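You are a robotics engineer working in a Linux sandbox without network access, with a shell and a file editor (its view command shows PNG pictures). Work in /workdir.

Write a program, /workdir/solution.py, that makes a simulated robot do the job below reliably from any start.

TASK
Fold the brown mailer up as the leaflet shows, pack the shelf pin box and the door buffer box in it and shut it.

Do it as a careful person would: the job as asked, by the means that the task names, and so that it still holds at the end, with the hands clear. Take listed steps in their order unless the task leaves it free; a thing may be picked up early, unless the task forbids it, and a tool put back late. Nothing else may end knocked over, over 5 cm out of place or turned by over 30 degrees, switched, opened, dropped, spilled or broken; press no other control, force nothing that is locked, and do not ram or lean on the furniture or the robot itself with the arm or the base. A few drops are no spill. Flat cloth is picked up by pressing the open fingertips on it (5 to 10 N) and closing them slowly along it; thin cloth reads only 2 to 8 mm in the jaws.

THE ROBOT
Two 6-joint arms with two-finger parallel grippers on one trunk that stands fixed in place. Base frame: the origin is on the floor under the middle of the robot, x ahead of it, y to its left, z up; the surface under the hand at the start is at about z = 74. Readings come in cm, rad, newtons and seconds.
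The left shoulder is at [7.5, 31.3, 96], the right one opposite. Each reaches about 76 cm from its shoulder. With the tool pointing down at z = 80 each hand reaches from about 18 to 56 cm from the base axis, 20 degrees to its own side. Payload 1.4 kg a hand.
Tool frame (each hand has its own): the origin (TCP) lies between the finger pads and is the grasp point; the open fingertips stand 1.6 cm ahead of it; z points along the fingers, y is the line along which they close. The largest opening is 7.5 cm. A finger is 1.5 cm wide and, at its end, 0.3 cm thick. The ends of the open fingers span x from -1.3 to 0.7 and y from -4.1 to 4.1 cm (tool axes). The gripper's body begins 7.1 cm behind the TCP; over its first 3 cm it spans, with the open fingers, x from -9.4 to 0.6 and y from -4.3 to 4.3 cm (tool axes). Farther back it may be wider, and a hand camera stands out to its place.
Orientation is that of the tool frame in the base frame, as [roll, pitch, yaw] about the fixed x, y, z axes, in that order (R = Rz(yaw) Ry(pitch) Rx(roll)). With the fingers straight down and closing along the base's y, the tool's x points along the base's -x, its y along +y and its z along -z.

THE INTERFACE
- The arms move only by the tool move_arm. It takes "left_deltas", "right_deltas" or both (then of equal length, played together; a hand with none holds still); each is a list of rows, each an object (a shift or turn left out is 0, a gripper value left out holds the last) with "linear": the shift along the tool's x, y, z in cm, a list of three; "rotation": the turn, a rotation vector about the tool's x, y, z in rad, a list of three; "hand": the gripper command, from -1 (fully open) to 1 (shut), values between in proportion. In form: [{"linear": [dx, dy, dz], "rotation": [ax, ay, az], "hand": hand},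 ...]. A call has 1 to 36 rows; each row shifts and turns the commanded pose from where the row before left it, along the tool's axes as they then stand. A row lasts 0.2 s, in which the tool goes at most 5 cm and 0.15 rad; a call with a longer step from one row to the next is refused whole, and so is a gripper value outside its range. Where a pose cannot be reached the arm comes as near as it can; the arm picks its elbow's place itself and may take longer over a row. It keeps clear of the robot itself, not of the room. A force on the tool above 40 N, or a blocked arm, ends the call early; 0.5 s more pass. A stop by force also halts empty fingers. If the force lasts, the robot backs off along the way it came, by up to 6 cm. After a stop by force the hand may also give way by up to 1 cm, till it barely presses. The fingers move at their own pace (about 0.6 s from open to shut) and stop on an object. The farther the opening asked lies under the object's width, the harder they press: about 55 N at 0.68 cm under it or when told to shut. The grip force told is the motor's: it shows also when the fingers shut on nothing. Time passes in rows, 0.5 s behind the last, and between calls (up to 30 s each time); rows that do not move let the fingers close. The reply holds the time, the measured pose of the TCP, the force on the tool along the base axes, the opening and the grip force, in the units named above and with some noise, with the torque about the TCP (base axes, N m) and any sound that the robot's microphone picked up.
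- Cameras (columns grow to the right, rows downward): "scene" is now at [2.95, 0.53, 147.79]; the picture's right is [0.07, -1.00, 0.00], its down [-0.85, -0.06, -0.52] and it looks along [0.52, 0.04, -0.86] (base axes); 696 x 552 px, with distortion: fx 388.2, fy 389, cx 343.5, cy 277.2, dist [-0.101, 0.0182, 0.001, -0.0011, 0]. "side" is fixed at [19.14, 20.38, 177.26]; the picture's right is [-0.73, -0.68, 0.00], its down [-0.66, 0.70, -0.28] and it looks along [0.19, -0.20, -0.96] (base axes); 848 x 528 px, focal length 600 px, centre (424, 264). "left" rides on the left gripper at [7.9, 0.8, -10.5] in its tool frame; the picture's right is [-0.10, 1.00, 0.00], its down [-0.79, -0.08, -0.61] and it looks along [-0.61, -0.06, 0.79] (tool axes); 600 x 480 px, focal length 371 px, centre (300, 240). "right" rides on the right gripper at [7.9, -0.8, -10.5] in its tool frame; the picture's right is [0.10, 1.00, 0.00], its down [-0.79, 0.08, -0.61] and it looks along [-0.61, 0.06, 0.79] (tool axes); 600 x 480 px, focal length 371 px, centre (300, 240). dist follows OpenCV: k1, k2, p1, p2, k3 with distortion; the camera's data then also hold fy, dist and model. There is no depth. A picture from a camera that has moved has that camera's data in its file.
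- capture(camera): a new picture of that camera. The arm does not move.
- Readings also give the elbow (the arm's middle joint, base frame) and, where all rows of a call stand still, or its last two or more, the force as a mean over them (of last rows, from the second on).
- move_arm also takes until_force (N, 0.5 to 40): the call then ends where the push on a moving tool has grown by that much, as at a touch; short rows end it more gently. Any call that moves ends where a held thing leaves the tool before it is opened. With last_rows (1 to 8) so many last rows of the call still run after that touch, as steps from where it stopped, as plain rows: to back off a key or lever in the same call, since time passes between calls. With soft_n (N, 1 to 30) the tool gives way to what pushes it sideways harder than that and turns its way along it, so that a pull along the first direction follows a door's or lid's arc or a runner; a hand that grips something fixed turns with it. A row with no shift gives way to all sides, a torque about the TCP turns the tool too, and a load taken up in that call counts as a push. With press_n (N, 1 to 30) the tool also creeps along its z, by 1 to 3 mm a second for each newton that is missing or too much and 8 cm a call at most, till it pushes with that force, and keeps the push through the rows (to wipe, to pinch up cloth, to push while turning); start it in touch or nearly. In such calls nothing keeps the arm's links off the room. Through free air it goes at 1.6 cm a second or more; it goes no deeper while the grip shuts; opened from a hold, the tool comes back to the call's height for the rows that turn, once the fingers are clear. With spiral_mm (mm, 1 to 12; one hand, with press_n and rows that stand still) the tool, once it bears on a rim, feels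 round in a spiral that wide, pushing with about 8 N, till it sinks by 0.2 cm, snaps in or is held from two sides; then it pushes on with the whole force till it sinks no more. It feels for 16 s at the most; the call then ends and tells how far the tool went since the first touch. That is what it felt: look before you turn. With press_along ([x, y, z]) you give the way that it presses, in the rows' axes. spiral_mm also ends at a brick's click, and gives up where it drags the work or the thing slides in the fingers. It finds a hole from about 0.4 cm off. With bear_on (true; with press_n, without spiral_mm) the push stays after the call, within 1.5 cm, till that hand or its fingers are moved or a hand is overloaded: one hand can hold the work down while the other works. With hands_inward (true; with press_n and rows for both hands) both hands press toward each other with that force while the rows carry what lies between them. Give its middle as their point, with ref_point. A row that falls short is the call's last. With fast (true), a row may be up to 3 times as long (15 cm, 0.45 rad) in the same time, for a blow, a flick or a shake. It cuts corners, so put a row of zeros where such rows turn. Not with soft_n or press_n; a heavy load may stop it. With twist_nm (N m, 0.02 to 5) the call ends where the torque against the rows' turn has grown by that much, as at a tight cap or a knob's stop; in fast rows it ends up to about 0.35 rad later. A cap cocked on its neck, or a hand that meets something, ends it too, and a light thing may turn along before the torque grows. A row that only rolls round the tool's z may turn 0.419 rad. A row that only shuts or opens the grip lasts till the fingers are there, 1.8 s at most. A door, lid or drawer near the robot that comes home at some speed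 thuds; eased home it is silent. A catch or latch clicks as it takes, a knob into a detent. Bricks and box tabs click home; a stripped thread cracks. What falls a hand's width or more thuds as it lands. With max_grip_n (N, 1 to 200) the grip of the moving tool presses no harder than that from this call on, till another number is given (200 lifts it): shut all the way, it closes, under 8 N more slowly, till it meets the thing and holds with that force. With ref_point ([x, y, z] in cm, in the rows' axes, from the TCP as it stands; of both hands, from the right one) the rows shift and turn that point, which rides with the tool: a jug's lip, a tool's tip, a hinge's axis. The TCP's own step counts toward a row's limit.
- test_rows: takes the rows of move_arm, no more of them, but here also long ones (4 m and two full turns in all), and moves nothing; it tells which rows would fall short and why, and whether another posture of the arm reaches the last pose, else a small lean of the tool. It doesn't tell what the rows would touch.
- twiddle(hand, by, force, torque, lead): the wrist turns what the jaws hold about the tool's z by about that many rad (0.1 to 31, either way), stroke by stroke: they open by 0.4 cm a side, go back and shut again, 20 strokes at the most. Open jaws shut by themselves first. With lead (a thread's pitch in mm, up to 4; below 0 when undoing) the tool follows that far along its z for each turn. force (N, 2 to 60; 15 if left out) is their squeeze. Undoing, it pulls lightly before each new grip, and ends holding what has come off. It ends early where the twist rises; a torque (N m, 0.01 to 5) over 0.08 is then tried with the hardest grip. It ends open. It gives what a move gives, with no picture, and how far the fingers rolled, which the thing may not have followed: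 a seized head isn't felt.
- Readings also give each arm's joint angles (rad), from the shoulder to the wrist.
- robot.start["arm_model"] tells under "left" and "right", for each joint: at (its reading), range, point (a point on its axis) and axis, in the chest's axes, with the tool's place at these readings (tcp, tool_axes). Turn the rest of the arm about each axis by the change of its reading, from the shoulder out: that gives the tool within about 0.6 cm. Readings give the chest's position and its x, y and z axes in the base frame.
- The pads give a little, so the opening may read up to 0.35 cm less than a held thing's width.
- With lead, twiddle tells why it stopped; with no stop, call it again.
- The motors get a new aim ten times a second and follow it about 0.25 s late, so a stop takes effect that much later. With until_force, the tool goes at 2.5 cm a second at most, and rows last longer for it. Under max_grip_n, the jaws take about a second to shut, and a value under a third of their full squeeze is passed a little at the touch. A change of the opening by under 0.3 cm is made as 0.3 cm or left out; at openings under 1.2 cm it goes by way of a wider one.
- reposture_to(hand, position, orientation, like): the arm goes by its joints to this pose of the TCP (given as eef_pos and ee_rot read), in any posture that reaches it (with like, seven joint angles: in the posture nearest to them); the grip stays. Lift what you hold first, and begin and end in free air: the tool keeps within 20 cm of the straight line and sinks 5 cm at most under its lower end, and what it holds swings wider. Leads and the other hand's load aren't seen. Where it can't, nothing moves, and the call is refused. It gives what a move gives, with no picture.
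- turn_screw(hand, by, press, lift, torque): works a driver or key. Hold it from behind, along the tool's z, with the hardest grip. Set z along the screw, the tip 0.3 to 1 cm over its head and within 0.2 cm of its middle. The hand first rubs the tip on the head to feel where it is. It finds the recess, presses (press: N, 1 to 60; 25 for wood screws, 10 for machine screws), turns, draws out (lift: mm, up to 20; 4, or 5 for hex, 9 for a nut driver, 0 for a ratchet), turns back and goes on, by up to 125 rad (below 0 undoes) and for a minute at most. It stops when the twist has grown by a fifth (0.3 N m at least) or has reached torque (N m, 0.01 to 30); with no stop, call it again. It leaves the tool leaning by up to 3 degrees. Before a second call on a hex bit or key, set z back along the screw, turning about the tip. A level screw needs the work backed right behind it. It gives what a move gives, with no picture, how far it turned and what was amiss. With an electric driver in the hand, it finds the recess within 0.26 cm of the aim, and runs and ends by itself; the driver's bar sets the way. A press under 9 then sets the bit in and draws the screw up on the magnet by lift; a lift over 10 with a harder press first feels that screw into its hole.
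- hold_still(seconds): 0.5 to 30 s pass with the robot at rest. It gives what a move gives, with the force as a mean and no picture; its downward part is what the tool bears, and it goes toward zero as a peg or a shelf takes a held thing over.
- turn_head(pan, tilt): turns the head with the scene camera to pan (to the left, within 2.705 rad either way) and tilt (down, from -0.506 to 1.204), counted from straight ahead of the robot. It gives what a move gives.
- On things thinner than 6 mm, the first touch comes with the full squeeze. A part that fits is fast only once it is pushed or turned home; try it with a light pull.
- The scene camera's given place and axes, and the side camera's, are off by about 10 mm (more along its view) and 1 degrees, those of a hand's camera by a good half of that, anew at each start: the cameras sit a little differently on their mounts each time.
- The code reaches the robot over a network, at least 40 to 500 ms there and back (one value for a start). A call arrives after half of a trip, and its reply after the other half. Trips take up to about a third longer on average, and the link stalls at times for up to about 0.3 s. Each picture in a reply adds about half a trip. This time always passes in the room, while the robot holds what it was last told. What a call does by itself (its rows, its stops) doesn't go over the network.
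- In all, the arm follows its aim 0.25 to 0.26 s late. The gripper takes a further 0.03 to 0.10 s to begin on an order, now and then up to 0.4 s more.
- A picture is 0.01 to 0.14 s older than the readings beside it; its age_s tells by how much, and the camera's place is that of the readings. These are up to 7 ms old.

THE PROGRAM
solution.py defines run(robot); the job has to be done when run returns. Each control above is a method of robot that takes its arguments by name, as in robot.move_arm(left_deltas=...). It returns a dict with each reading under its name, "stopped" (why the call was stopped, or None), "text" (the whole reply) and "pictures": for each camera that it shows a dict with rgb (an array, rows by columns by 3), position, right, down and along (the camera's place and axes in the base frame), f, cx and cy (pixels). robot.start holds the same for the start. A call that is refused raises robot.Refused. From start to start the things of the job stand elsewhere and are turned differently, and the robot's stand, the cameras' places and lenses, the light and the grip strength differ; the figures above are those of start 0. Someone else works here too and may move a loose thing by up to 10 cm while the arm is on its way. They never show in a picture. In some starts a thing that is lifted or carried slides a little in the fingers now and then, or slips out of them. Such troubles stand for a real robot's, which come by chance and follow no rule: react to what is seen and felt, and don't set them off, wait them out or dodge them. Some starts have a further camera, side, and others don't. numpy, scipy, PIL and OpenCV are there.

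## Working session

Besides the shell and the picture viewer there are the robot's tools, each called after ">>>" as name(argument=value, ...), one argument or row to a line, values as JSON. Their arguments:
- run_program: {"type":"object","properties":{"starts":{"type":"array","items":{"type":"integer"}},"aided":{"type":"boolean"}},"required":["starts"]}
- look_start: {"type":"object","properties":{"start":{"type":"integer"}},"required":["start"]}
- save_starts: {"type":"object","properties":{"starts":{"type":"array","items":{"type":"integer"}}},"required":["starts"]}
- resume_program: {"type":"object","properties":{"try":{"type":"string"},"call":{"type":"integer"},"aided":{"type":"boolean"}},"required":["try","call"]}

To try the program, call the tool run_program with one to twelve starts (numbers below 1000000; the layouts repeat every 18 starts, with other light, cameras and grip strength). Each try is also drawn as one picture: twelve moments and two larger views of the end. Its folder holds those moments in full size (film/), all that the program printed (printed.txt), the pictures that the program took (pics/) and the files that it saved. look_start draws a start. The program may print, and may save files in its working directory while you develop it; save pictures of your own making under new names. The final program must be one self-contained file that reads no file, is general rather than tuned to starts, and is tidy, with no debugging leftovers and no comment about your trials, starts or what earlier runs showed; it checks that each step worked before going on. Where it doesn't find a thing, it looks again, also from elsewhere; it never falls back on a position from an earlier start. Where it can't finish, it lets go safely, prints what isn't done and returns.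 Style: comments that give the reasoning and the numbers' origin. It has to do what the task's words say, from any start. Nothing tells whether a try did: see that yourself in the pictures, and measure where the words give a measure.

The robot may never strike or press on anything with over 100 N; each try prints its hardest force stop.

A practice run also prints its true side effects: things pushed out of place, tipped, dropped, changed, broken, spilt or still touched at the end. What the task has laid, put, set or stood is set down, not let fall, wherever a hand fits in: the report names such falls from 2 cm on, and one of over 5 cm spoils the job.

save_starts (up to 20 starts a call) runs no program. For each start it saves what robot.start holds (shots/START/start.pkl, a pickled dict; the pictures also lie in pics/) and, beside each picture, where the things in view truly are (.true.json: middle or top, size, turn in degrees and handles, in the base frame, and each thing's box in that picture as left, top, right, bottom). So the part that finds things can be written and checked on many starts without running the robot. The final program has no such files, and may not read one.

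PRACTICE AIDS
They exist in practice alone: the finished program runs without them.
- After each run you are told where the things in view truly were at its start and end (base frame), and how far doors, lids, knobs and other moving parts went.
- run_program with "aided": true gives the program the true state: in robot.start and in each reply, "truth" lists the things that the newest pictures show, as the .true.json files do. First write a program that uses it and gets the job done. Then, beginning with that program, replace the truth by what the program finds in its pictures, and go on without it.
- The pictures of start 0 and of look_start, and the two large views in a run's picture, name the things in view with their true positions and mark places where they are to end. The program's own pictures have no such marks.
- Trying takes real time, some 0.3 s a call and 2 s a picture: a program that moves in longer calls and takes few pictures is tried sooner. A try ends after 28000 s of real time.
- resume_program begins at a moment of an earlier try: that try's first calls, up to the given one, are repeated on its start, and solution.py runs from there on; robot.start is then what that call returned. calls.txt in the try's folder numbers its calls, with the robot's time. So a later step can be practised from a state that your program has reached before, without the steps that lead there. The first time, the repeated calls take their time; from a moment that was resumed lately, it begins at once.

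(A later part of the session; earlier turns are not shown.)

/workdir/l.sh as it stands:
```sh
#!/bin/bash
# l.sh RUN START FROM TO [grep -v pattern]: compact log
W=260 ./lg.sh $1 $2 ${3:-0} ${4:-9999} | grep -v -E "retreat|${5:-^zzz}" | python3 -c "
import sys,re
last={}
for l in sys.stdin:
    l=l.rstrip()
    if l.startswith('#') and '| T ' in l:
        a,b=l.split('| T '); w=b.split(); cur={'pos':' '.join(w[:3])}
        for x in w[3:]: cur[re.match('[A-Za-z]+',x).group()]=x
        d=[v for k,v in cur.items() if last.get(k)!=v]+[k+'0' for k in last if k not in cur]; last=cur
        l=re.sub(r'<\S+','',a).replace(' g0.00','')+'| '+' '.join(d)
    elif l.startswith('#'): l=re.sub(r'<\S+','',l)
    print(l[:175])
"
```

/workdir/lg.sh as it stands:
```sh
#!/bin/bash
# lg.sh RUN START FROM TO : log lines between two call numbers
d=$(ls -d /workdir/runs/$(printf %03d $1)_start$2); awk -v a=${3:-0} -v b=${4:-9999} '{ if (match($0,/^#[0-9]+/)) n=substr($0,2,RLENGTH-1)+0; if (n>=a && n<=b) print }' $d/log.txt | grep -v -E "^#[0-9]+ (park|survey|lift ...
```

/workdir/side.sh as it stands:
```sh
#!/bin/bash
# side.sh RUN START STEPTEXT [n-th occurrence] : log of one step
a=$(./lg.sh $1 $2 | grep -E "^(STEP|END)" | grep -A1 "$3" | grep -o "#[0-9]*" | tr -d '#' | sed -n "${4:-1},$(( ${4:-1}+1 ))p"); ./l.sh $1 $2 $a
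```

```bash
cd /workdir && for s in 777 100; do echo == $s; ./side.sh 71 $s "right side" | grep -v -E "pinch|wait|STEP" | cut -c1-165 | head -12; done; echo == 4015; ./side.sh 71 4015 "right side" | grep -v -E "wait|STEP" | cut -c1-165 | head -12;  ./side.sh 71 4015 "left side" | grep -v -E "pinch|wait" | cut -c1-165 | head -14; ./side.sh 71 4015 "left side" 2 | grep -v -E "pinch|wait" | cut -c1-165 | head -14;  ./side.sh 71 4015 "left side" 3 | grep -v -E "pinch|wait" | cut -c1-165 | head -14
```

```text
== 777
  LOOK 42.2 2.1 -89 f87 b64 l-49 E86,85,86,85 W0,18 | T 43.2 1.8 -89 f86 b62 l-46 E92,86,87,78 W0,15
#189 shut l -10.7,4.9,4.7 e0.1,0.2,-0.0 F-2,-3,1 g0.22 | 43.0 2.1 -92 E92,88,87,78
#190 hold_by_ear l -10.3,3.0,3.3 e0.4,0.1,-0.1 F-0,0,9 g0.22 | b88 E92,90,87,78
#191 raise_side l -11.1,2.9,3.2 e0.1,0.1,-0.2 F2,2,1 g0.22 | 42.9 2.2 -92 b89 E92,89,87,78 L6,-0,0 tilt6
#192 raise_side r 26.0,0.8,7.7 e-0.2,0.3,-0.1 F-2,-4,0 | 
#193 raise_side r 22.2,0.6,0.5 e-0.5,0.1,-0.2 F1,0,-1 | 
#194 raise_side l -10.5,3.0,3.3 e0.2,0.1,-0.1 F-2,-3,12 g0.22 r 21.2,0.6,2.2 e-0.7,0.1,0.1 F3,3,-3 | 42.8 2.2 -93 b88 E92,90,87,78 R14,9,8 L0 tilt0
#195 raise_side r 13.2,1.1,10.7 e-1.1,0.6,0.1 F2,-4,0 g5.46 | R5,24,-1
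#196 curl_side r 9.3,0.2,4.8 e-0.2,-0.3,1.7 F-1,-6,29 g2.94 | b92 E92,90,87,83 R2,24,-1
#197 snap_tabs r 10.5,-0.0,4.7 e0.5,-0.5,1.1 F2,-6,23 | R1,24,-1
Trouble while trying to fold the right side over and click it home: the right side is not between the fingers
  LOOK 41.9 2.5 -92 f87 b80 l-49 E86,86,86,85 W0,18 | T 42.8 2.2 -93 f86 b77 l-46 E90,86,87,78 R5,24,-1 W0,15
== 100
  LOOK 41.5 1.8 -92 f88 b64 l-48 E86,85,86,85 W0,18 | T 41.7 2.1 -91 f86 b62 l-45 E94,86,88,76 W0,14
#190 shut l -10.5,4.6,4.8 e0.3,-0.1,0.1 F-1,-2,1 g0.20 | 41.7 2.1 -93 E94,87,88,76
#191 hold_by_ear l -10.2,2.5,3.1 e0.6,-0.4,-0.2 F-0,1,6 g0.20 | 41.5 1.9 -92 b88
#192 raise_side l -10.9,2.6,3.2 e0.3,-0.3,-0.1 F2,1,0 g0.20 | 41.5 2.0 -92 L7,-0,0 tilt7
#193 raise_side r 26.1,0.2,7.5 e-0.1,-0.3,-0.2 F0,-0,2 | 
#194 raise_side r 22.4,-0.1,0.5 e-0.3,-0.6,-0.2 F1,4,-2 | 
#195 raise_side l -10.3,2.5,3.2 e0.4,-0.3,-0.1 F-3,-5,12 g0.20 r 21.2,0.1,2.3 e-0.7,-0.4,0.1 F3,4,-3 | R16,8,7 L0 tilt0
#196 raise_side r 13.2,0.4,10.6 e-1.1,-0.1,-0.0 F3,-4,-1 g5.44 | E94,88,88,76 R3,8,-1
#197 curl_side r 8.8,0.3,3.4 e-0.7,-0.2,0.2 F-2,0,2 g2.96 | R3,26,-1
#198 snap_tabs r 9.8,0.2,3.4 e-0.2,-0.3,-0.2 F-2,3,-0 | 
Trouble while trying to fold the right side over and click it home: the right side is not between the fingers
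  LOOK 41.2 1.7 -92 f88 b79 l-48 E86,86,86,85 W0,18 | T 41.3 1.9 -92 f86 b76 l-45 E93,87,88,76 R3,26,-1 W0,14
== 4015
  LOOK 41.8 1.2 -93 f88 b63 l-44 E85,85,86,85 W0,18 | T 41.5 1.2 -92 f87 b62 l-41 E92,86,90,85 W0,20
#179 pinch l -11.0,1.4,13.2 e0.1,-0.3,0.0 F-2,-4,0 g4.48 | 
#180 pinch l -10.8,4.7,4.8 e0.0,-0.1,0.1 F-1,-0,1 g4.48 | 
#181 shut l -10.7,4.8,4.7 e0.1,0.1,-0.0 F1,0,2 g0.22 | 41.1 1.6 -95 l-42 E92,88,90,84
#182 hold_by_ear l -10.3,3.0,3.3 e0.4,0.1,-0.0 F-3,-5,13 g0.22 | 41.0 1.4 -95 b89 E92,90,90,84
#183 raise_side l -10.9,2.8,3.2 e0.3,-0.0,-0.2 F2,2,1 g0.22 | 41.0 1.5 -95 b90 E92,89,90,84 L6,-0,0 tilt6
#184 raise_side r 26.2,0.3,7.8 e0.0,-0.2,0.1 F-0,-3,3 | 
#185 raise_side r 22.5,-0.0,0.7 e-0.2,-0.5,-0.0 F1,3,-2 | 
#186 raise_side l -10.5,2.9,3.3 e0.3,0.0,-0.0 F-2,-2,9 g0.22 r 21.3,0.2,2.5 e-0.6,-0.3,0.3 F2,2,-3 | b89 E92,90,90,84 R16,9,8 L0 tilt0
#187 raise_side r 13.5,0.5,10.9 e-0.8,0.0,0.3 F4,-4,1 g5.51 | 40.9 1.6 -96 E92,90,90,89 R86,7,6
#188 curl_side r 9.3,0.3,3.5 e-0.1,-0.2,0.3 F-0,-1,6 g2.89 | 40.5 1.9 -98 E92,92,91,90 R90,99,50
#189 snap_tabs r 9.5,0.2,3.5 e-0.5,-0.3,-0.1 F0,2,2 g1.49 | 40.5 2.0 -98 E92,93,90,90 R90,77,91
STEP fold the left side over and click it home #222 t598 T 41.0 0.6 -96 f88 b88 l-42 E92,87,90,90 R90,78,101 W0,20 s[39.4, 36.8, 74.9]-160 d[37.2, -39.9, 74.9]166
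  LOOK 41.4 0.5 -97 f90 b92 l-52 E85,86,90,90 R90,80,100 W0,18 | T 41.0 0.6 -96 f88 b88 l-42 E92,87,90,90 R90,78,101 W0,20
#227 shut r 10.3,0.5,3.6 e-0.1,0.0,0.0 F-0,-0,-1 g0.89 | 41.0 0.7 -96 E92,86,90,90 R90,78,103
#229 hold_by_side r 10.2,0.6,3.6 e-0.2,0.1,0.0 F2,-2,12 g0.89 | 
#230 raise_side r 10.7,0.6,3.6 e-0.2,0.1,-0.0 F-1,1,5 g0.89 | 41.1 0.7 -96 tilt7
#231 raise_side l -25.3,1.8,9.2 e0.9,1.3,1.4 F-1,1,-0 | 
#232 raise_side l -21.7,2.8,2.2 e1.0,2.3,1.5 F-5,2,-2 | 
#233 raise_side r 10.3,0.5,3.6 e-0.1,0.0,0.0 F3,-3,12 g0.89 l -20.1,2.7,4.2 e1.8,2.2,2.1 F-2,3,-3 | 41.1 0.5 -96 L21,9,8 R90,78,102 tilt0
#234 raise_side l -13.4,1.9,12.9 e0.9,1.4,2.3 F-2,-6,-1 g5.51 | E92,89,90,90 L86,6,6
#235 curl_side l -9.2,2.6,6.5 e0.2,2.1,3.3 F-0,-0,16 g2.94 | 41.1 0.4 -96 E92,90,90,90 L90,1,1
#236 snap_tabs l -10.4,2.4,6.4 e-0.4,1.9,2.8 F-3,3,12 g0.24 | E92,91,90,90 L90,-2,3
Trouble while trying to fold the left side over and click it home: the left side is not between the fingers
STEP fold the left side over and click it home #245 t653 T 41.1 0.3 -96 f88 b88 l-42 E92,87,90,90 L49,1,1 R90,78,102 W0,20 s[39.4, 36.8, 74.9]-160 d[37.2, -39.9, 74.
  LOOK 41.4 0.2 -97 f90 b92 l-52 E85,86,90,90 L45,10,15 R90,80,100 W0,18 | T 41.1 0.3 -96 f88 b88 l-42 E92,87,90,90 L49,1,1 R90,78,102 W0,20
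STEP fold the left side over and click it home #245 t653 T 41.1 0.3 -96 f88 b88 l-42 E92,87,90,90 L49,1,1 R90,78,102 W0,20 s[39.4, 36.8, 74.9]-160 d[37.2, -39.9, 74.
  LOOK 41.4 0.2 -97 f90 b92 l-52 E85,86,90,90 L45,10,15 R90,80,100 W0,18 | T 41.1 0.3 -96 f88 b88 l-42 E92,87,90,90 L49,1,1 R90,78,102 W0,20
#249 shut r 10.4,0.3,3.5 e-0.0,-0.2,-0.1 F-0,0,2 g0.89 | 41.1 0.5 -96 E92,86,90,90 L48,1,1 R90,78,103
#251 hold_by_side r 10.3,0.3,3.5 e-0.1,-0.2,-0.1 F1,-3,13 g0.89 | 
#252 raise_side r 10.8,0.4,3.5 e-0.1,-0.1,-0.1 F-2,1,6 g0.89 | 41.2 0.4 -97 tilt8
#253 raise_side l -25.2,1.6,9.1 e1.0,1.1,1.4 F2,-4,2 | 
#254 raise_side l -21.3,2.8,2.4 e1.5,2.3,1.7 F-0,-0,0 | 
#255 raise_side r 10.3,0.4,3.5 e-0.1,-0.1,-0.1 F4,-4,12 g0.89 l -19.9,2.6,4.6 e2.0,2.1,2.4 F-2,4,-3 | 41.1 0.4 -96 tilt0
#256 raise_side l -13.3,1.8,12.8 e1.0,1.3,2.2 F-3,-5,-2 g5.51 | E92,90,90,90 L90,4,3
#257 curl_side l -9.3,2.4,6.4 e0.1,1.9,3.3 F-1,-1,16 g2.97 | 41.1 0.3 -96 L90,1,1 R90,78,102
#258 snap_tabs l -10.6,2.4,6.4 e-0.6,1.9,2.8 F-3,-1,11 g0.24 | 41.1 0.2 -96 E92,91,90,90 L90,-2,3
Trouble while trying to fold the left side over and click it home: the left side is not between the fingers
STEP fold the left side over and click it home #267 t705 T 41.2 0.2 -96 f88 b88 l-42 E92,87,90,90 L50,1,1 R90,78,102 W0,20 s[39.4, 36.8, 74.9]-160 d[37.2, -39.9, 74.
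  LOOK 41.5 0.0 -97 f90 b92 l-53 E85,86,90,90 L45,10,15 R90,80,100 W0,18 | T 41.2 0.2 -96 f88 b88 l-42 E92,87,90,90 L50,1,1 R90,78,102 W0,20
STEP fold the left side over and click it home #267 t705 T 41.2 0.2 -96 f88 b88 l-42 E92,87,90,90 L50,1,1 R90,78,102 W0,20 s[39.4, 36.8, 74.9]-160 d[37.2, -39.9, 74.
  LOOK 41.5 0.0 -97 f90 b92 l-53 E85,86,90,90 L45,10,15 R90,80,100 W0,18 | T 41.2 0.2 -96 f88 b88 l-42 E92,87,90,90 L50,1,1 R90,78,102 W0,20
#271 shut r 10.5,0.3,3.6 e0.1,-0.2,-0.0 F-1,0,0 g0.89 | E92,86,90,90 R90,78,103
#273 hold_by_side r 10.3,0.2,3.5 e-0.1,-0.3,-0.1 F-0,0,13 g0.89 | 
#274 raise_side r 10.9,0.5,3.6 e-0.0,-0.0,-0.0 F-2,0,7 g0.89 | 41.2 0.1 -96 tilt7
#275 raise_side l -25.1,1.6,9.0 e1.1,1.1,1.3 F3,-5,1 | 41.2 0.2 -96
#276 raise_side l -21.4,3.0,2.4 e1.3,2.5,1.6 F-2,3,-1 | 
#277 raise_side r 10.2,0.2,3.5 e-0.2,-0.3,-0.1 F-1,0,12 g0.89 l -20.0,2.7,4.5 e1.9,2.2,2.3 F-3,5,-3 | 41.1 0.2 -96 tilt0
#278 raise_side l -13.3,2.0,12.9 e1.0,1.5,2.3 F-2,-4,-1 g5.51 | E92,90,90,90 L90,4,3
   TEXT 279 stopped in row 5 (left hand): the force on the tool passed its limit at 40 N (the readings are from after the stop); the commanded pose is now the measur
#279 curl_side l -11.2,1.9,12.9 e-0.0,-0.0,-0.0 F1,2,-1 g5.51 | 41.2 0.2 -96 E92,88,90,90 L76,2,2 R90,78,102
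Trouble while trying to fold the left side over and click it home: stopped in row 5 (left hand): the force on the tool passed its limit at 40 N (the readings are fro
END ['fold the left side over and click it home', 'seat the tabs', 'pack the shelf pin box', 'pack the door buffer box', "fold in the lid's left wing", "fold in the 
```

```bash
cd /workdir && wc -l src/*.py && cat src/a_geom.py src/b3_rig.py
```

```text
  111 src/a_geom.py
  141 src/b1_vision.py
   67 src/b2_arm.py
  220 src/b3_rig.py
  129 src/b4_find.py
   63 src/b5_things.py
  165 src/c1_job.py
  174 src/c2_place.py
  213 src/c3_walls.py
  205 src/c4_sides.py
   56 src/c5_pack.py
  137 src/c6_lid.py
   38 src/d_run.py
 1719 total
from contextlib import suppress
from functools import partial
from itertools import product

import cv2
import numpy as np
from scipy.spatial.transform import Rotation

# ---------------------------------------------------------------- geometry
# Lengths are in cm and angles in degrees unless a name says otherwise.

TABLE = 74.0
UP = np.array([0.0, 0.0, 1.0])


def vec(*values):
    return np.array(values, float)


def unit(v):
    return np.asarray(v, float) / np.linalg.norm(v)


def sin(degrees):
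    return np.sin(np.radians(degrees))


def cos(degrees):
    return np.cos(np.radians(degrees))


def wrap(degrees, period=360):
    return (degrees + period / 2) % period - period / 2


def exp_rot(w):
    """Rotation matrix of a rotation vector in rad."""
    return cv2.Rodrigues(np.asarray(w, float))[0]


def log_rot(matrix):
    return Rotation.from_matrix(matrix).as_rotvec()


def turn(axis, degrees):
    return exp_rot(unit(axis) * np.radians(degrees))


def axes(z, x):
    """Tool axes with the fingers along z and the camera's side as near to x as may be."""
    z = unit(z)
    x = unit(x - z * np.dot(x, z))
    return np.stack([x, np.cross(z, x), z], 1)


# ---------------------------------------------------------------- the blank
# Mailer frame: origin on the table under the middle of the base, x to the right,
# y toward the lid. The outline was traced from a rectified picture of the flat blank.

CARD = 0.3
HALF_X, HALF_Y, WALL = 10.8, 6.65, 6.3
EAR_X, EAR = 10.48, 6.15
RIM_X, INNER_X, SIDE_X = 17.1, 17.8, 23.85
LID_Y, TUCK_Y, TUCK = 12.95, 25.95, 5.7
WING_X, WING = 9.65, 5.45


def blank_panels():
    """name -> (parent, point on the crease, crease axis, convex outline); parents come first."""
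    def both(half):
        return half + [(-x, y) for x, y in half[::-1]]

    panels = {
        "base": (None, None, None, both([(HALF_X, -HALF_Y), (HALF_X, HALF_Y)])),
        "front": ("base", (0, -HALF_Y), (-1, 0, 0), both([(EAR_X, -LID_Y), (EAR_X, -HALF_Y)])),
        "back": ("base", (0, HALF_Y), (1, 0, 0), both([(EAR_X, HALF_Y), (EAR_X, LID_Y)])),
        "lid": ("back", (0, LID_Y), (1, 0, 0), both([(WING_X, LID_Y), (WING_X, TUCK_Y)])),
        "tuck": ("lid", (0, TUCK_Y), (1, 0, 0),
                 both([(9.27, TUCK_Y), (9.27, 29.8), (9.0, 30.7), (8.3, 31.4), (7.4, TUCK_Y + TUCK)])),
    }
    ear = [(EAR_X, 7.0), (EAR_X + EAR, 7.0), (EAR_X + EAR, 11.1), (14.3, 12.45), (EAR_X, 12.75)]
    right = {
        "front ear": ("front", EAR_X, [(x, -y) for x, y in ear]),
        "back ear": ("back", EAR_X, ear),
        "outer": ("base", HALF_X, [(HALF_X, -6.7), (RIM_X, -6.7), (RIM_X, 6.7), (HALF_X, 6.7)]),
        "rim": ("outer", RIM_X, [(RIM_X, -6.35), (INNER_X, -6.35), (INNER_X, 6.35), (RIM_X, 6.35)]),
        "inner": ("rim", INNER_X, [(INNER_X, -6.35), (SIDE_X, -6.1), (SIDE_X, 6.1), (INNER_X, 6.35)]),
        "wing": ("lid", WING_X, [(WING_X, 13.15), (10.9, 13.5), (12.2, 14.35), (13.5, 15.8),
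                                 (WING_X + WING, 18.5), (WING_X + WING, 23.4), (WING_X, 25.25)]),
    }
    for side, s in (("right", 1), ("left", -1)):
        for name, (parent, x0, outline) in right.items():
            parent = parent if parent in panels else f"{side} {parent}"
            panels[f"{side} {name}"] = (parent, (s * x0, 0), (0, -s, 0), [(s * x, y) for x, y in outline])
    return panels


PANELS = blank_panels()


def placements(shape):
    """name -> (R, t) that takes a point of the flat blank to the base frame.

    shape holds the mailer's x, y and yaw, and the angle of each crease that isn't flat."""
    out = {"base": (turn(UP, shape["yaw"]), vec(shape["x"], shape["y"], TABLE))}
    for name, (parent, point, axis, _) in PANELS.items():
        if parent:
            rot, shift = out[parent]
            bend, pivot = turn(axis, shape.get(name, 0)), vec(*point, CARD / 2)
            out[name] = (rot @ bend, rot @ (pivot - bend @ pivot) + shift)
    return out


class Trouble(Exception):
    """A step could not be done."""


class Stopped(Trouble):
    """The robot ended a move early."""


class Pose:
    """Where a hand's tip is to be, its axes, its opening, and its push (N) and twist (N cm) there."""

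    def __init__(self, tip, rot, gap=0.0, push=(0, 0, 0), twist=(0, 0, 0)):
        self.tip, self.rot, self.gap, self.push, self.twist = vec(*tip), rot, gap, vec(*push), vec(*twist)

    def but(self, **changes):
        return Pose(**{**vars(self), **changes})

    def shifted(self, by):
        return self.but(tip=self.tip + by)

    def back(self, way):
        return self.shifted(-way * self.rot[:, 2])

    def eased(self):
        return self.but(push=(0, 0, 0), twist=(0, 0, 0))

    def toward(self, other, t):
        rot = self.rot @ exp_rot(t * log_rot(self.rot.T @ other.rot))
        return Pose(rot=rot, **{name: value + t * (vars(other)[name] - value)
                                for name, value in vars(self).items() if name != "rot"})

    def rows_to(self, other, step):
        """Rows needed to get there; a turn counts as the way of a point 25 cm out."""
        way = max(np.linalg.norm(other.tip - self.tip), 25 * np.linalg.norm(log_rot(self.rot.T @ other.rot)))
        return max(1, int(np.ceil(max(way / step, np.linalg.norm(other.push - self.push) / 4,
                                      abs(other.gap - self.gap) / (2.5 * step)))))


class Rig:
    """The robot, moved in true poses."""

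    def __init__(self, robot):
        self.robot, self.reading, self.clicks = robot, robot.start, 0
        chest = vec(*robot.start["chest position"])
        self.arms = {h: Arm(robot.start["arm_model"][h], chest) for h in HANDS}
        self.mounts = {name: np.zeros(6) for name in HANDS + ("scene",)}
        self.aim, self.goal, self.guess, self.adrift = {}, {}, {}, set()
        for hand in HANDS:
            self.restart(hand, self.opening(hand))

    def angles(self, hand):
        return vec(*self.reading[hand + "_joint angles"])[JOINTS]

    def opening(self, hand):
        return self.reading[hand + "_finger_gap"]

    def force(self, hand):
        """The force on the tool."""
        return vec(*self.reading[hand + "_wrist_force"])

    def pose(self, hand):
        """Where the hand truly is."""
        arm, angles = self.arms[hand], self.angles(hand)
        # The load is told better by how far the joints lag than by the force reading.
        aimed, _ = arm.inverse(self.aim[hand][0] + self.aim[hand][1] @ TIP, self.aim[hand][1], angles)
        bent = FLEX / SOFTNESS * (angles - aimed)
        return Pose(*arm.forward(angles + arm.error(angles) + bent)[:2], self.opening(hand))

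    def lag(self, hand):
        """How far the tip stands off its goal. A push that meets nothing carries it well beyond."""
        return np.linalg.norm(self.pose(hand).tip - self.goal[hand].tip)

    def restart(self, hand, gap):
        """After a stop the robot counts its rows from where the hand stands."""
        rot = Rotation.from_euler("xyz", self.reading[hand + "_ee_rot"]).as_matrix()
        self.aim[hand] = vec(*self.reading[hand + "_eef_pos"]), rot
        self.goal[hand] = Pose(*self.aim[hand], gap)
        self.retell(hand)

    def retell(self, hand):
        """Takes the goal from where the hand stands."""
        self.guess[hand] = self.angles(hand) + self.arms[hand].error(self.angles(hand))
        self.goal[hand] = Pose(*self.arms[hand].forward(self.guess[hand])[:2], self.goal[hand].gap)

    def rows(self, hand, poses):
        """The rows for these poses, each with the aim and the angles that it leaves."""
        arm, angles, (place, rot), out = self.arms[hand], self.guess[hand], self.aim[hand], []
        for pose in poses:
            angles, miss = arm.inverse(pose.tip, pose.rot, angles)
            if miss > 1.0:
                raise Trouble(f"the {hand} hand can't reach {np.round(pose.tip, 1)}")
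            # A soft joint pushes by being aimed beyond where it can go.
            lead = (SOFTNESS + FLEX) * (arm.forward(angles)[2].T @ np.r_[pose.push, pose.twist])
            tip, new_rot, _ = arm.forward(np.clip(angles - arm.error(angles) + lead, *arm.limits))
            new_place = tip - new_rot @ TIP
            shift, spin = new_place - place, log_rot(rot.T @ new_rot)
            count = int(max(np.linalg.norm(shift) / 4.9, np.linalg.norm(spin) / 0.148)) + 1
            for _ in range(count):
                row = {"linear": (rot.T @ shift / count).tolist(), "rotation": (spin / count).tolist(),
                       "hand": float(np.clip(1 - 2 * pose.gap / OPEN, -1, 1))}
                place, rot = place + shift / count, rot @ exp_rot(spin / count)
                out.append((row, (place, rot), angles, pose))
        return out

    def note(self, reply):
        """Counts the clicks that were heard."""
        self.clicks += sum(line.count("click") for line in reply["text"].splitlines() if line.startswith("heard"))
        return reply

    def play(self, tracks, **options):
        """Plays a pose a row."""
        rows = {hand: self.rows(hand, poses) for hand, poses in tracks.items()}
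        length = max(map(len, rows.values()))
        for hand, steps in rows.items():
            steps += [({"hand": steps[-1][0]["hand"]},) + steps[-1][1:]] * (length - len(steps))
        for first in range(0, length, 36):
            part = {hand: steps[first:first + 36] for hand, steps in rows.items()}
            self.reading = self.note(self.robot.move_arm(
                **{hand + "_deltas": [step[0] for step in steps] for hand, steps in part.items()}, **options))
            why = self.reading["stopped"]
            for hand, steps in part.items():
                _, self.aim[hand], self.guess[hand], goal = steps[-1]
                self.goal[hand] = goal
                if why or "out of reach" in self.reading["text"]:
                    aimed = Pose(*self.aim[hand])
                    self.restart(hand, goal.gap)
                    self.adrift.add(hand)
                    if not why and Pose(*self.aim[hand]).rows_to(aimed, 1.5) > 1:
                        why = f"the {hand} hand fell short"
            if why:
                raise Stopped(why)

    def move(self, hand, *poses, **options):
        self.move_together({hand: poses}, **options)

    def move_together(self, ways, step=2.5, **options):
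        """Each hand goes through its poses in straight lines, in time with the other, step cm a row."""
        tracks, last = {hand: [] for hand in ways}, dict(self.goal)
        for poses in zip(*ways.values()):
            count = max(last[hand].rows_to(pose, step) for hand, pose in zip(ways, poses))
            for hand, pose in zip(ways, poses):
                tracks[hand] += [last[hand].toward(pose, (k + 1) / count) for k in range(count)]
                last[hand] = pose
        self.play(tracks, **options)

    def joint_track(self, hand, pose):
        """Poses on the way that turns each joint evenly, which no joint's end can cut off."""
        arm, begin, first = self.arms[hand], self.guess[hand], self.goal[hand]
        end, miss = arm.inverse(pose.tip, pose.rot, arm.facing(pose.tip, pose.rot))
        if miss > 1.0:
            raise Trouble(f"the {hand} hand can't reach {np.round(pose.tip, 1)}")
        count = int(max(np.linalg.norm(pose.tip - first.tip) / 3.5, np.linalg.norm(end - begin) / 0.13)) + 1
        return [Pose(*arm.forward(begin + (end - begin) * k / count)[:2], pose.gap) for k in range(1, count + 1)]

    def travel(self, **poses):
        """Free moves of one hand or both."""
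        self.play({hand: self.joint_track(hand, pose) for hand, pose in poses.items()})
        # A call that was cut short leaves the robot's aim uncertain, till a move to an absolute pose sets it.
        for hand in self.adrift & set(poses):
            self.adrift.remove(hand)
            place, rot = self.aim[hand]
            with suppress(self.robot.Refused):
                self.reading = self.robot.reposture_to(hand=hand, position=place.tolist(), like=self.reading[hand + "_joint angles"],
                                                       orientation=Rotation.from_matrix(rot).as_euler("xyz").tolist())

    def wait(self, seconds):
        self.reading = self.note(self.robot.hold_still(seconds=seconds))

    def shut(self, hand, pose, force):
        """Under a limit on the grip the jaws are slow, so this waits till they stand still. Returns the opening."""
        self.move(hand, *[pose] * 6, max_grip_n=force)
        before = OPEN + 1
        while before - self.opening(hand) > 0.08 and self.opening(hand) > 0.3:
            before = self.opening(hand)
            self.wait(0.5)
        return self.opening(hand)

    def turn_head(self, pan):
        """A tilt of 1 rad has the whole table in view."""
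        self.reading = self.note(self.robot.turn_head(pan=pan, tilt=1.0))

    def look(self, camera):
        """A picture, with its camera where it truly is."""
        view = View(self.note(self.robot.capture(camera=camera))["pictures"][camera])
        if camera in HANDS:
            view.angles = self.angles(camera)
            tip, rot, _ = self.arms[camera].forward(view.angles)
            view.mount = rot.T @ (view.position - tip), rot.T @ view.axes
            view.given = self.hand_camera(camera, view, self.arms[camera].zero, np.zeros(6))
            grey = cv2.GaussianBlur(view.rgb.mean(2), (0, 0), 2)
            fingers = grey < 0.42 * np.percentile(grey, 85)
            view.hidden = cv2.dilate(fingers.astype(np.uint8), np.ones((5, 5)))
        else:
            view.given = view.position, view.axes
        view.position, view.axes = nudged(view.given, self.mounts[camera])
        self.hide_robot(view, camera)
        return view

    def hand_camera(self, hand, view, zero, mount):
        arm = self.arms[hand]
        tip, rot, _ = arm.forward(view.angles + arm.error(view.angles, zero))
        return nudged((tip + rot @ view.mount[0], rot @ view.mount[1]), mount)

    def hide_robot(self, view, camera):
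        """Marks what the trunk's deck and the arms cover in the head's picture."""
        if camera != "scene":
            return
        deck = np.array([(x, y, 89.3) for x in (0, 16.8) for y in (-42, 42)])
        fill_hull(view.hidden, view.project(deck))
        ball = np.array([unit(v) for v in np.mgrid[-1:2, -1:2, -1:2].reshape(3, -1).T if v.any()])
        for hand in HANDS:
            pose, elbow = self.pose(hand), vec(*self.reading[hand + "_elbow"])
            palm, wrist = (pose.tip + pose.rot @ vec(-4.5, 0, -back) for back in (11, 27))
            shoulder = self.arms[hand].points[0] * [1, 1, 0] + vec(0, 0, 96)
            links = [(shoulder, 6, elbow, 6.5), (elbow, 8, wrist, 7.5), (wrist, 6.5, palm, 7.5),
                     (palm, 7.5, pose.tip, 1 + pose.gap / 2), (palm, 4, pose.tip + pose.rot @ vec(8.5, 0, -12.5), 2.5)]
            for a, size_a, b, size_b in links:
                fill_hull(view.hidden, view.project(np.vstack([a + size_a * ball, b + size_b * ball])))
```

```bash
cd /workdir && cat src/c1_job.py src/c2_place.py
```

```text
# ---------------------------------------------------------------- the job's state, and moves that many steps use

ALONG_X, ALONG_Y = vec(1, 0, 0), vec(0, 1, 0)
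OTHER = {"left": "right", "right": "left"}
PARKED = {hand: Pose((22, -46 * SIGN[hand], 99), DOWN, OPEN) for hand in HANDS}     # out of the head's view
FINGER = 0.3        # thickness at the end
FULL_GRIP = 200     # lifts the limit on the grip


def leaning(hand, outward, forward=0):
    """The fingers' direction when the hand leans to its own side, and points forward from below it."""
    return vec(-SIGN[hand] * sin(outward), cos(outward) * sin(forward), -cos(outward) * cos(forward))


def best_fit(view, fits):
    """Of (shape, share) pairs. The first is the one expected, and wins where the picture hardly tells them apart."""
    return max(fits, key=lambda fit: card_covered(view, fit[0]) + 100 * fit[1] + 8 * (fit is fits[0]))


class Job:
    """The robot and the mailer as last seen. Points and directions are in the mailer frame."""

    def __init__(self, rig):
        self.rig = rig
        self.shape = {}
        self.far_limit = None       # the x that the flat blank must keep short of
        self.hand_for = {}          # item -> hand

    def pose(self, tip, fingers, camera, gap=0.0, push=(0, 0, 0), twist=(0, 0, 0), panel="base", **creases):
        """A hand's pose, given on a panel; creases are angles that differ from those seen."""
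        rot, shift = placements({**self.shape, **creases})[panel]
        return Pose(rot @ tip + shift, rot @ axes(vec(*fingers), vec(*camera)), gap, rot @ push, rot @ twist)

    def frame(self, panel, **creases):
        """(R, t) that takes a point of the flat blank to the mailer frame."""
        rot, shift = placements({**self.shape, **creases, "x": 0, "y": 0, "yaw": 0})[panel]
        return rot, shift - TABLE * UP

    def shifted(self, pose, *by):
        return pose.shifted(turn(UP, self.shape["yaw"]) @ by)

    def local(self, point):
        rot, shift = placements(self.shape)["base"]
        return rot.T @ (point - shift)

    def tip(self, hand):
        return self.local(self.rig.pose(hand).tip)

    def park(self):
        away = {hand: pose for hand, pose in PARKED.items() if self.rig.goal[hand].rows_to(pose, 1) > 1}
        if away:
            self.rig.travel(**away)

    def look(self, guesses=({},), **loose):
        """Parks, and finds the mailer again. Returns the picture.

        guesses are the ways that it may stand folded, and loose tells how unsure a crease is."""
        self.park()
        found, enough = None, 0.42      # a right fit has some 0.7 of its outline on an edge
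        for within, spin, pan in ((4, 12, 0), (16, 48, 0), (25, 180, 0.25), (25, 180, -0.25)):
            if pan:
                self.rig.turn_head(pan)
            view = self.rig.look("scene")
            if pan:
                self.rig.turn_head(0)
            yaws = self.shape["yaw"] + np.arange(-spin, spin + 1, 4)
            fits = [refine_mailer([view], search_mailer(view, {**self.shape, **guess}, yaws, within), loose) for guess in guesses]
            shape, share = best_fit(view, fits)
            if share > enough:
                found, enough = (shape, view), share + 0.03
            if share > 0.58:
                break
        if not found:
            raise Trouble("the mailer's outline is not as expected")
        self.shape, view = found
        return view

    def inspect(self, hand, x, z, guesses):
        """Measures creases that the head can't see by the mailer's outline in the picture of a hand beside it."""
        self.rig.travel(**{OTHER[hand]: PARKED[OTHER[hand]]})
        self.rig.travel(**{hand: self.pose((SIGN[hand] * x, 0, z), -UP, SIGN[hand] * ALONG_X, OPEN)})
        view, loose = self.rig.look(hand), dict.fromkeys(guesses[0], 12)
        fits = [refine_mailer([view], {**self.shape, **guess}, loose, (40, 24, 12, 6, 4)) for guess in guesses]
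        # A fit that has run far from its guess has caught on some other edge.
        near = [fit for fit, guess in zip(fits, guesses) if all(abs(fit[0][c] - guess[c]) < 25 for c in guess)]
        shape, _ = best_fit(view, near or fits)
        self.shape.update({crease: shape[crease] for crease in loose})

    def press(self, poses, force):
        """Sets fingertips down from above. Returns how much higher than thought each met something."""
        self.rig.travel(**{hand: pose.shifted(9 * UP) for hand, pose in poses.items()})
        self.rig.move_together({hand: [pose.shifted(1.2 * UP)] for hand, pose in poses.items()})
        self.rig.move_together({hand: [pose, pose.but(push=-force * UP)] for hand, pose in poses.items()}, step=0.4)
        return {hand: self.rig.pose(hand).tip[2] - pose.tip[2] for hand, pose in poses.items()}

    def lift_off(self, *hands):
        eased = {hand: self.rig.goal[hand].eased() for hand in hands}
        self.rig.move_together({hand: [pose, pose.shifted(UP), pose.shifted(9 * UP)] for hand, pose in eased.items()})

    def shut_on_card(self, hand, pose, force):
        self.rig.shut(hand, pose.but(gap=0), force)
        self.still_holds(hand)

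    def still_holds(self, hand):
        """The jaws read about 0.22 cm on card, and 0 on nothing."""
        if self.rig.opening(hand) < 0.1:
            raise Trouble(f"there is no card between the {hand} hand's fingers")

    def pinch(self, hand, pose, force, back=7):
        """Comes in along the open fingers and takes a panel by its faces."""
        self.rig.travel(**{hand: pose.back(back)})
        self.rig.move(hand, pose, step=1.5)
        self.shut_on_card(hand, pose, force)

    def let_go(self, hand, gap=3, back=8):
        """Opens the jaws a little and draws them off along the fingers."""
        free = self.rig.goal[hand].eased()
        self.rig.move(hand, free, *[free.but(gap=gap)] * 4)
        self.rig.move(hand, free.but(gap=gap).back(back), max_grip_n=FULL_GRIP)

    def retreat(self):
        """After trouble: both hands give up what they hold or press on, and draw back."""
        for hand in HANDS:
            if self.rig.goal[hand].rows_to(PARKED[hand], 1) > 1:
                self.rig.goal[hand] = pose = self.rig.pose(hand)
                for move in (lambda: self.let_go(hand, min(pose.gap + 2.5, OPEN), 6),
                             lambda: self.rig.move(hand, self.rig.goal[hand].shifted(5 * UP)),
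                             lambda: self.rig.travel(**{hand: PARKED[hand]})):
                    with suppress(Trouble):
                        move()


def survey(job):
    """Finds the blank and the leaflet, and calibrates arms and cameras on the blank."""
    rig = job.rig
    job.park()
    for pan in (0, 0.25, -0.25):
        rig.turn_head(pan)
        scene = rig.look("scene")
        shape = search_mailer(scene, {"x": 42, "y": 0, "yaw": 0}, np.arange(-180, 180, 5), 45)
        shape, share = refine_mailer([scene], shape)
        if share > 0.5:
            break
    else:
        raise Trouble("the flat blank is not in sight")
    rig.turn_head(0)
    rot, shift = placements(shape)["base"]
    views = {hand: [] for hand in HANDS}
    for hand in HANDS:
        for pose in viewing_poses(rig, hand, shift + 4 * rot[:, 1]):
            rig.travel(**{hand: pose})
            views[hand].append(rig.look(hand))
        job.park()
    scene = rig.look("scene")
    again, share = refine_mailer([scene], shape)
    if share < 0.5 or np.abs(mailer_edges(again) - mailer_edges(shape)).max() > 1:
        raise Trouble("the blank moved while it was being looked at")
    job.shape, shares = calibrate(rig, scene, views, again)
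    if np.median(shares) < 0.4:
        raise Trouble("the cameras don't agree on the blank")
    # Without sight of the leaflet, only the room that the blank takes up now is known to be free.
    leaflet, reach = find_leaflet(job.look()), mailer_edges(job.shape)[..., 0].max()
    job.far_limit = reach if leaflet is None else max(leaflet - 1.5, reach)


# ---------------------------------------------------------------- sliding things over the table

TABLE_FRICTION = 0.55
MIDDLE = vec(0, 7, 0)       # of the flat blank


def slide(job, tips, rots, force):
    """Fingertips that bear on something take it along their ways, and lift off."""
    rig, ways = job.rig, {}
    for hand, way in tips.items():
        onward = [TABLE_FRICTION * d / (np.linalg.norm(d) + 1e-6) for d in np.gradient(way, axis=0)]
        ways[hand] = [Pose(tip, rot, push=force * (d - UP)) for tip, rot, d in zip(way, rots[hand], onward)]
    rig.move_together(ways, step=0.8)
    # The soft arms trail behind, so they are sent on by what is missing.
    missing = {hand: (way[-1] - rig.pose(hand).tip) * [1, 1, 0] for hand, way in tips.items()}
    rig.move_together({hand: [rig.goal[hand].shifted(by), rig.goal[hand].but(push=-force * UP)]
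                       for hand, by in missing.items()}, step=0.4)
    job.lift_off(*tips)


def places_toward(job, target):
    """The mailer's way to target in small steps. It turns about its middle and keeps short of the leaflet."""
    begin, end = (vec(s["x"], s["y"], 0) + turn(UP, s["yaw"]) @ MIDDLE for s in (job.shape, target))
    spin = wrap(target["yaw"] - job.shape["yaw"])
    for t in np.linspace(0, 1, int(max(np.linalg.norm(end - begin) / 1.5, abs(spin) / 4)) + 3):
        yaw = job.shape["yaw"] + t * spin
        x, y, _ = begin + t * (end - begin) - turn(UP, yaw) @ MIDDLE
        place = {"x": x, "y": y, "yaw": yaw}
        if "back" not in job.shape and t > 0:
            place["x"] -= max(0, mailer_edges(place)[..., 0].max() - job.far_limit)
        yield place


def drag_mailer(job, target):
    """Two fingertips take the mailer toward target, as far as their reach allows.

    A stiff panel rubs with its corners, so the tips have to stand far apart to turn it."""
    spots = [(14, -4.5), (14, 4.5), (21, -4), (21, 4)]
    if "back" not in job.shape:
        spots += [(8, -10), (14, -9), (8, -4), (8, 4), (14, 9), (7, 16), (12.5, 20), (7, 23), (6, 29)]
    spots = np.array([(s * x, y, CARD) for x, y in spots for s in (-1, 1)])
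    places = list(places_toward(job, target))
    tips = np.array([spots @ turn(UP, p["yaw"]).T + vec(p["x"], p["y"], TABLE) for p in places])
    # Nearer than x = 28 a hand's camera would meet the deck. Leaning apart, the hands need 13 cm between their tips.
    left, right = ((tips[..., 0] > 28) & (np.linalg.norm((tips - job.rig.arms[h].points[0])[..., :2], axis=2) < 46) for h in HANDS)
    usable = np.cumprod(left[:, :, None] & right[:, None, :] & (tips[:, :, None, 1] - tips[:, None, :, 1] > 12.5), 0).sum(0)
    apart = np.linalg.norm(spots[:, None] - spots, axis=2)
    pair = np.unravel_index(np.argmax((usable - 1) * np.minimum(apart, 30) ** 2 + apart), usable.shape)
    count = usable[pair]
    if count < 2:
        raise Trouble("the mailer lies where the hands can't both bear on it")
    ways = {hand: tips[:count, spot] for hand, spot in zip(HANDS, pair)}
    rots = {hand: turn(ALONG_X, 14 * SIGN[hand]) @ DOWN for hand in HANDS}
    higher = job.press({hand: Pose(way[0], rots[hand]) for hand, way in ways.items()}, 11)
    slide(job, {hand: way + higher[hand] * UP for hand, way in ways.items()}, {hand: [rots[hand]] * count for hand in HANDS}, 11)
    job.shape.update(places[count - 1])


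def on_front(job, hand, gap=0, **creases):
    """Leaning well to its side, the hand is out of the lid's way."""
    s = SIGN[hand]
    return job.pose((s * 6.5, -HALF_Y - 3.85, CARD / 2), (-s * sin(38), cos(38), 0), s * ALONG_X, gap, panel="front", **creases)


def hold_by_front(job, hand):
    """Grips the front wall of the box and bears down."""
    job.rig.travel(**{hand: on_front(job, hand, 4).back(7).shifted(12 * UP)})
    job.pinch(hand, on_front(job, hand, 4), FULL_GRIP)
    job.rig.move(hand, on_front(job, hand).but(push=-12 * UP))


def tow_mailer(job, target):
    """Once a side has locked the front wall, one hand takes the box along by that wall."""
    hand, way = "left" if job.shape["y"] > 0 else "right", []
    hold_by_front(job, hand)
    for place in list(places_toward(job, target)):
        job.shape.update(place)
        way.append(on_front(job, hand).but(push=-2 * UP))
    job.rig.move(hand, *way, step=0.8)
    job.let_go(hand)


def put_mailer(job, x, slack=1.0, guesses=({},), **loose):
    """Brings the mailer square in front of the robot, its base's middle at x, and looks that it is there."""
    for _ in range(10):
        job.look(guesses, **loose)
        if max(abs(job.shape["x"] - x) / 1.3, abs(job.shape["y"]) / 2.5, abs(wrap(job.shape["yaw"] + 90)) / 4) < slack:
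            return
        shift = tow_mailer if job.shape.get("right outer", 0) > 80 else drag_mailer
        shift(job, {"x": x, "y": 0, "yaw": -90})
    raise Trouble("the mailer doesn't follow the hands")


def sight_item(job, name):
    """Looks for an item with the head, and failing that with each hand from above its side of the table."""
    rig = job.rig
    job.park()
    seen = find_item(rig.look("scene"), name)
    for hand, x, side in product(HANDS, (30, 45), (38, 15)):
        if seen:
            break
        rig.travel(**{hand: Pose((x, -SIGN[hand] * side, 100), axes(vec(0.3 * (x > 40), 0, -1), vec(0, -SIGN[hand], 0)), OPEN)})
        seen = find_item(rig.look(hand), name)
        job.park()
    if not seen:
        raise Trouble(f"the {name} is not in sight")
    return seen


def hover(job, hand, name, seen, pose_for, floor=TABLE):
    """Follows the item with the hand's camera till it lies where the hand is aimed. Returns the pose on it."""
    for _ in range(3):
        job.rig.travel(**{hand: pose_for(seen).back(10)})
        before, seen = seen, find_item(job.rig.look(hand), name, floor)
        if not seen:
            break
        if seen.whole and np.linalg.norm(seen.top - before.top) < 2.5:
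            return pose_for(seen)
    raise Trouble(f"the {name} is not where it was")


def drag_item(job, hand, name, seen, stations):
    """One fingertip on its top takes an item through the stations (x, y)."""
    rig, foot = job.rig, job.rig.arms[hand].points[0]

    def stance(tip):
        """Leaning by 28 degrees the hand is soft enough to keep a light push. Far out it
        has to lean away from the shoulder; near the deck its camera has to turn aside."""
        out = (tip - foot) * [1, 1, 0]
        lean = max(2 * (np.linalg.norm(out) - 43), 0)
        near = np.interp(tip[0], [26, 32], [1, 0])
        sideways = SIGN[hand] * np.interp(np.linalg.norm(out), [20, 28, 45, 57], [0, 28, 28, 0])
        fingers = sin(lean) * unit(out) + sin(sideways) * np.cross(UP, unit(out)) - cos(lean) * UP - 0.2 * near * ALONG_X
        return axes(fingers, turn(UP, 90 * near * SIGN[hand]) @ -ALONG_X)

    def on_top(sighting):
        length = turn(UP, wrap(sighting.yaw, 180))[:, 0]
        tip = sighting.top + length * np.clip(24 - sighting.top[0], 0, 2)
        return Pose(tip, stance(tip))

    pose = hover(job, hand, name, seen, on_top)
    rig.move(hand, pose.shifted(1.2 * UP))
    rig.move(hand, pose, pose.but(push=-10 * UP), step=0.4)
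    height = rig.pose(hand).tip[2]
    if height < pose.tip[2] - 0.8:
        raise Trouble(f"the fingertip missed the {name}")
    corners = [vec(*point, height) for point in [pose.tip[:2]] + stations]
    way = np.vstack([np.linspace(a, b, int(np.linalg.norm(b - a) / 1.5) + 2)[1:] for a, b in zip(corners, corners[1:])])
    way = np.vstack([corners[0], way])
    slide(job, {hand: way}, {hand: [stance(tip) for tip in way]}, 9)


def put_aside(job, name, least):
    """Sees to it that an item lies at least that far to its side, where an upright hand can take it."""
    hand = job.hand_for[name]
    side = -SIGN[hand]
    for _ in range(4):
        seen = sight_item(job, name)
        x, y, _ = seen.top
        if side * y > least and x > 28 and np.linalg.norm((seen.top - job.rig.arms[hand].points[0])[:2]) < 44:
            return seen
        # Outward first, which leads away from the mailer.
        drag_item(job, hand, name, seen, [(max(x, 26), side * max(side * y, min(side * y + 6, 42))), (37, side * 41)])
    raise Trouble(f"the {name} doesn't follow the fingertip")


def make_room(job):
    """The hands work low over the table as far as 33 cm to either side."""
    from_left = sorted(ITEMS, key=lambda name: -sight_item(job, name).top[1])
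    job.hand_for = dict(zip(from_left, HANDS))
    for name in ITEMS:
        put_aside(job, name, 36.5)
```

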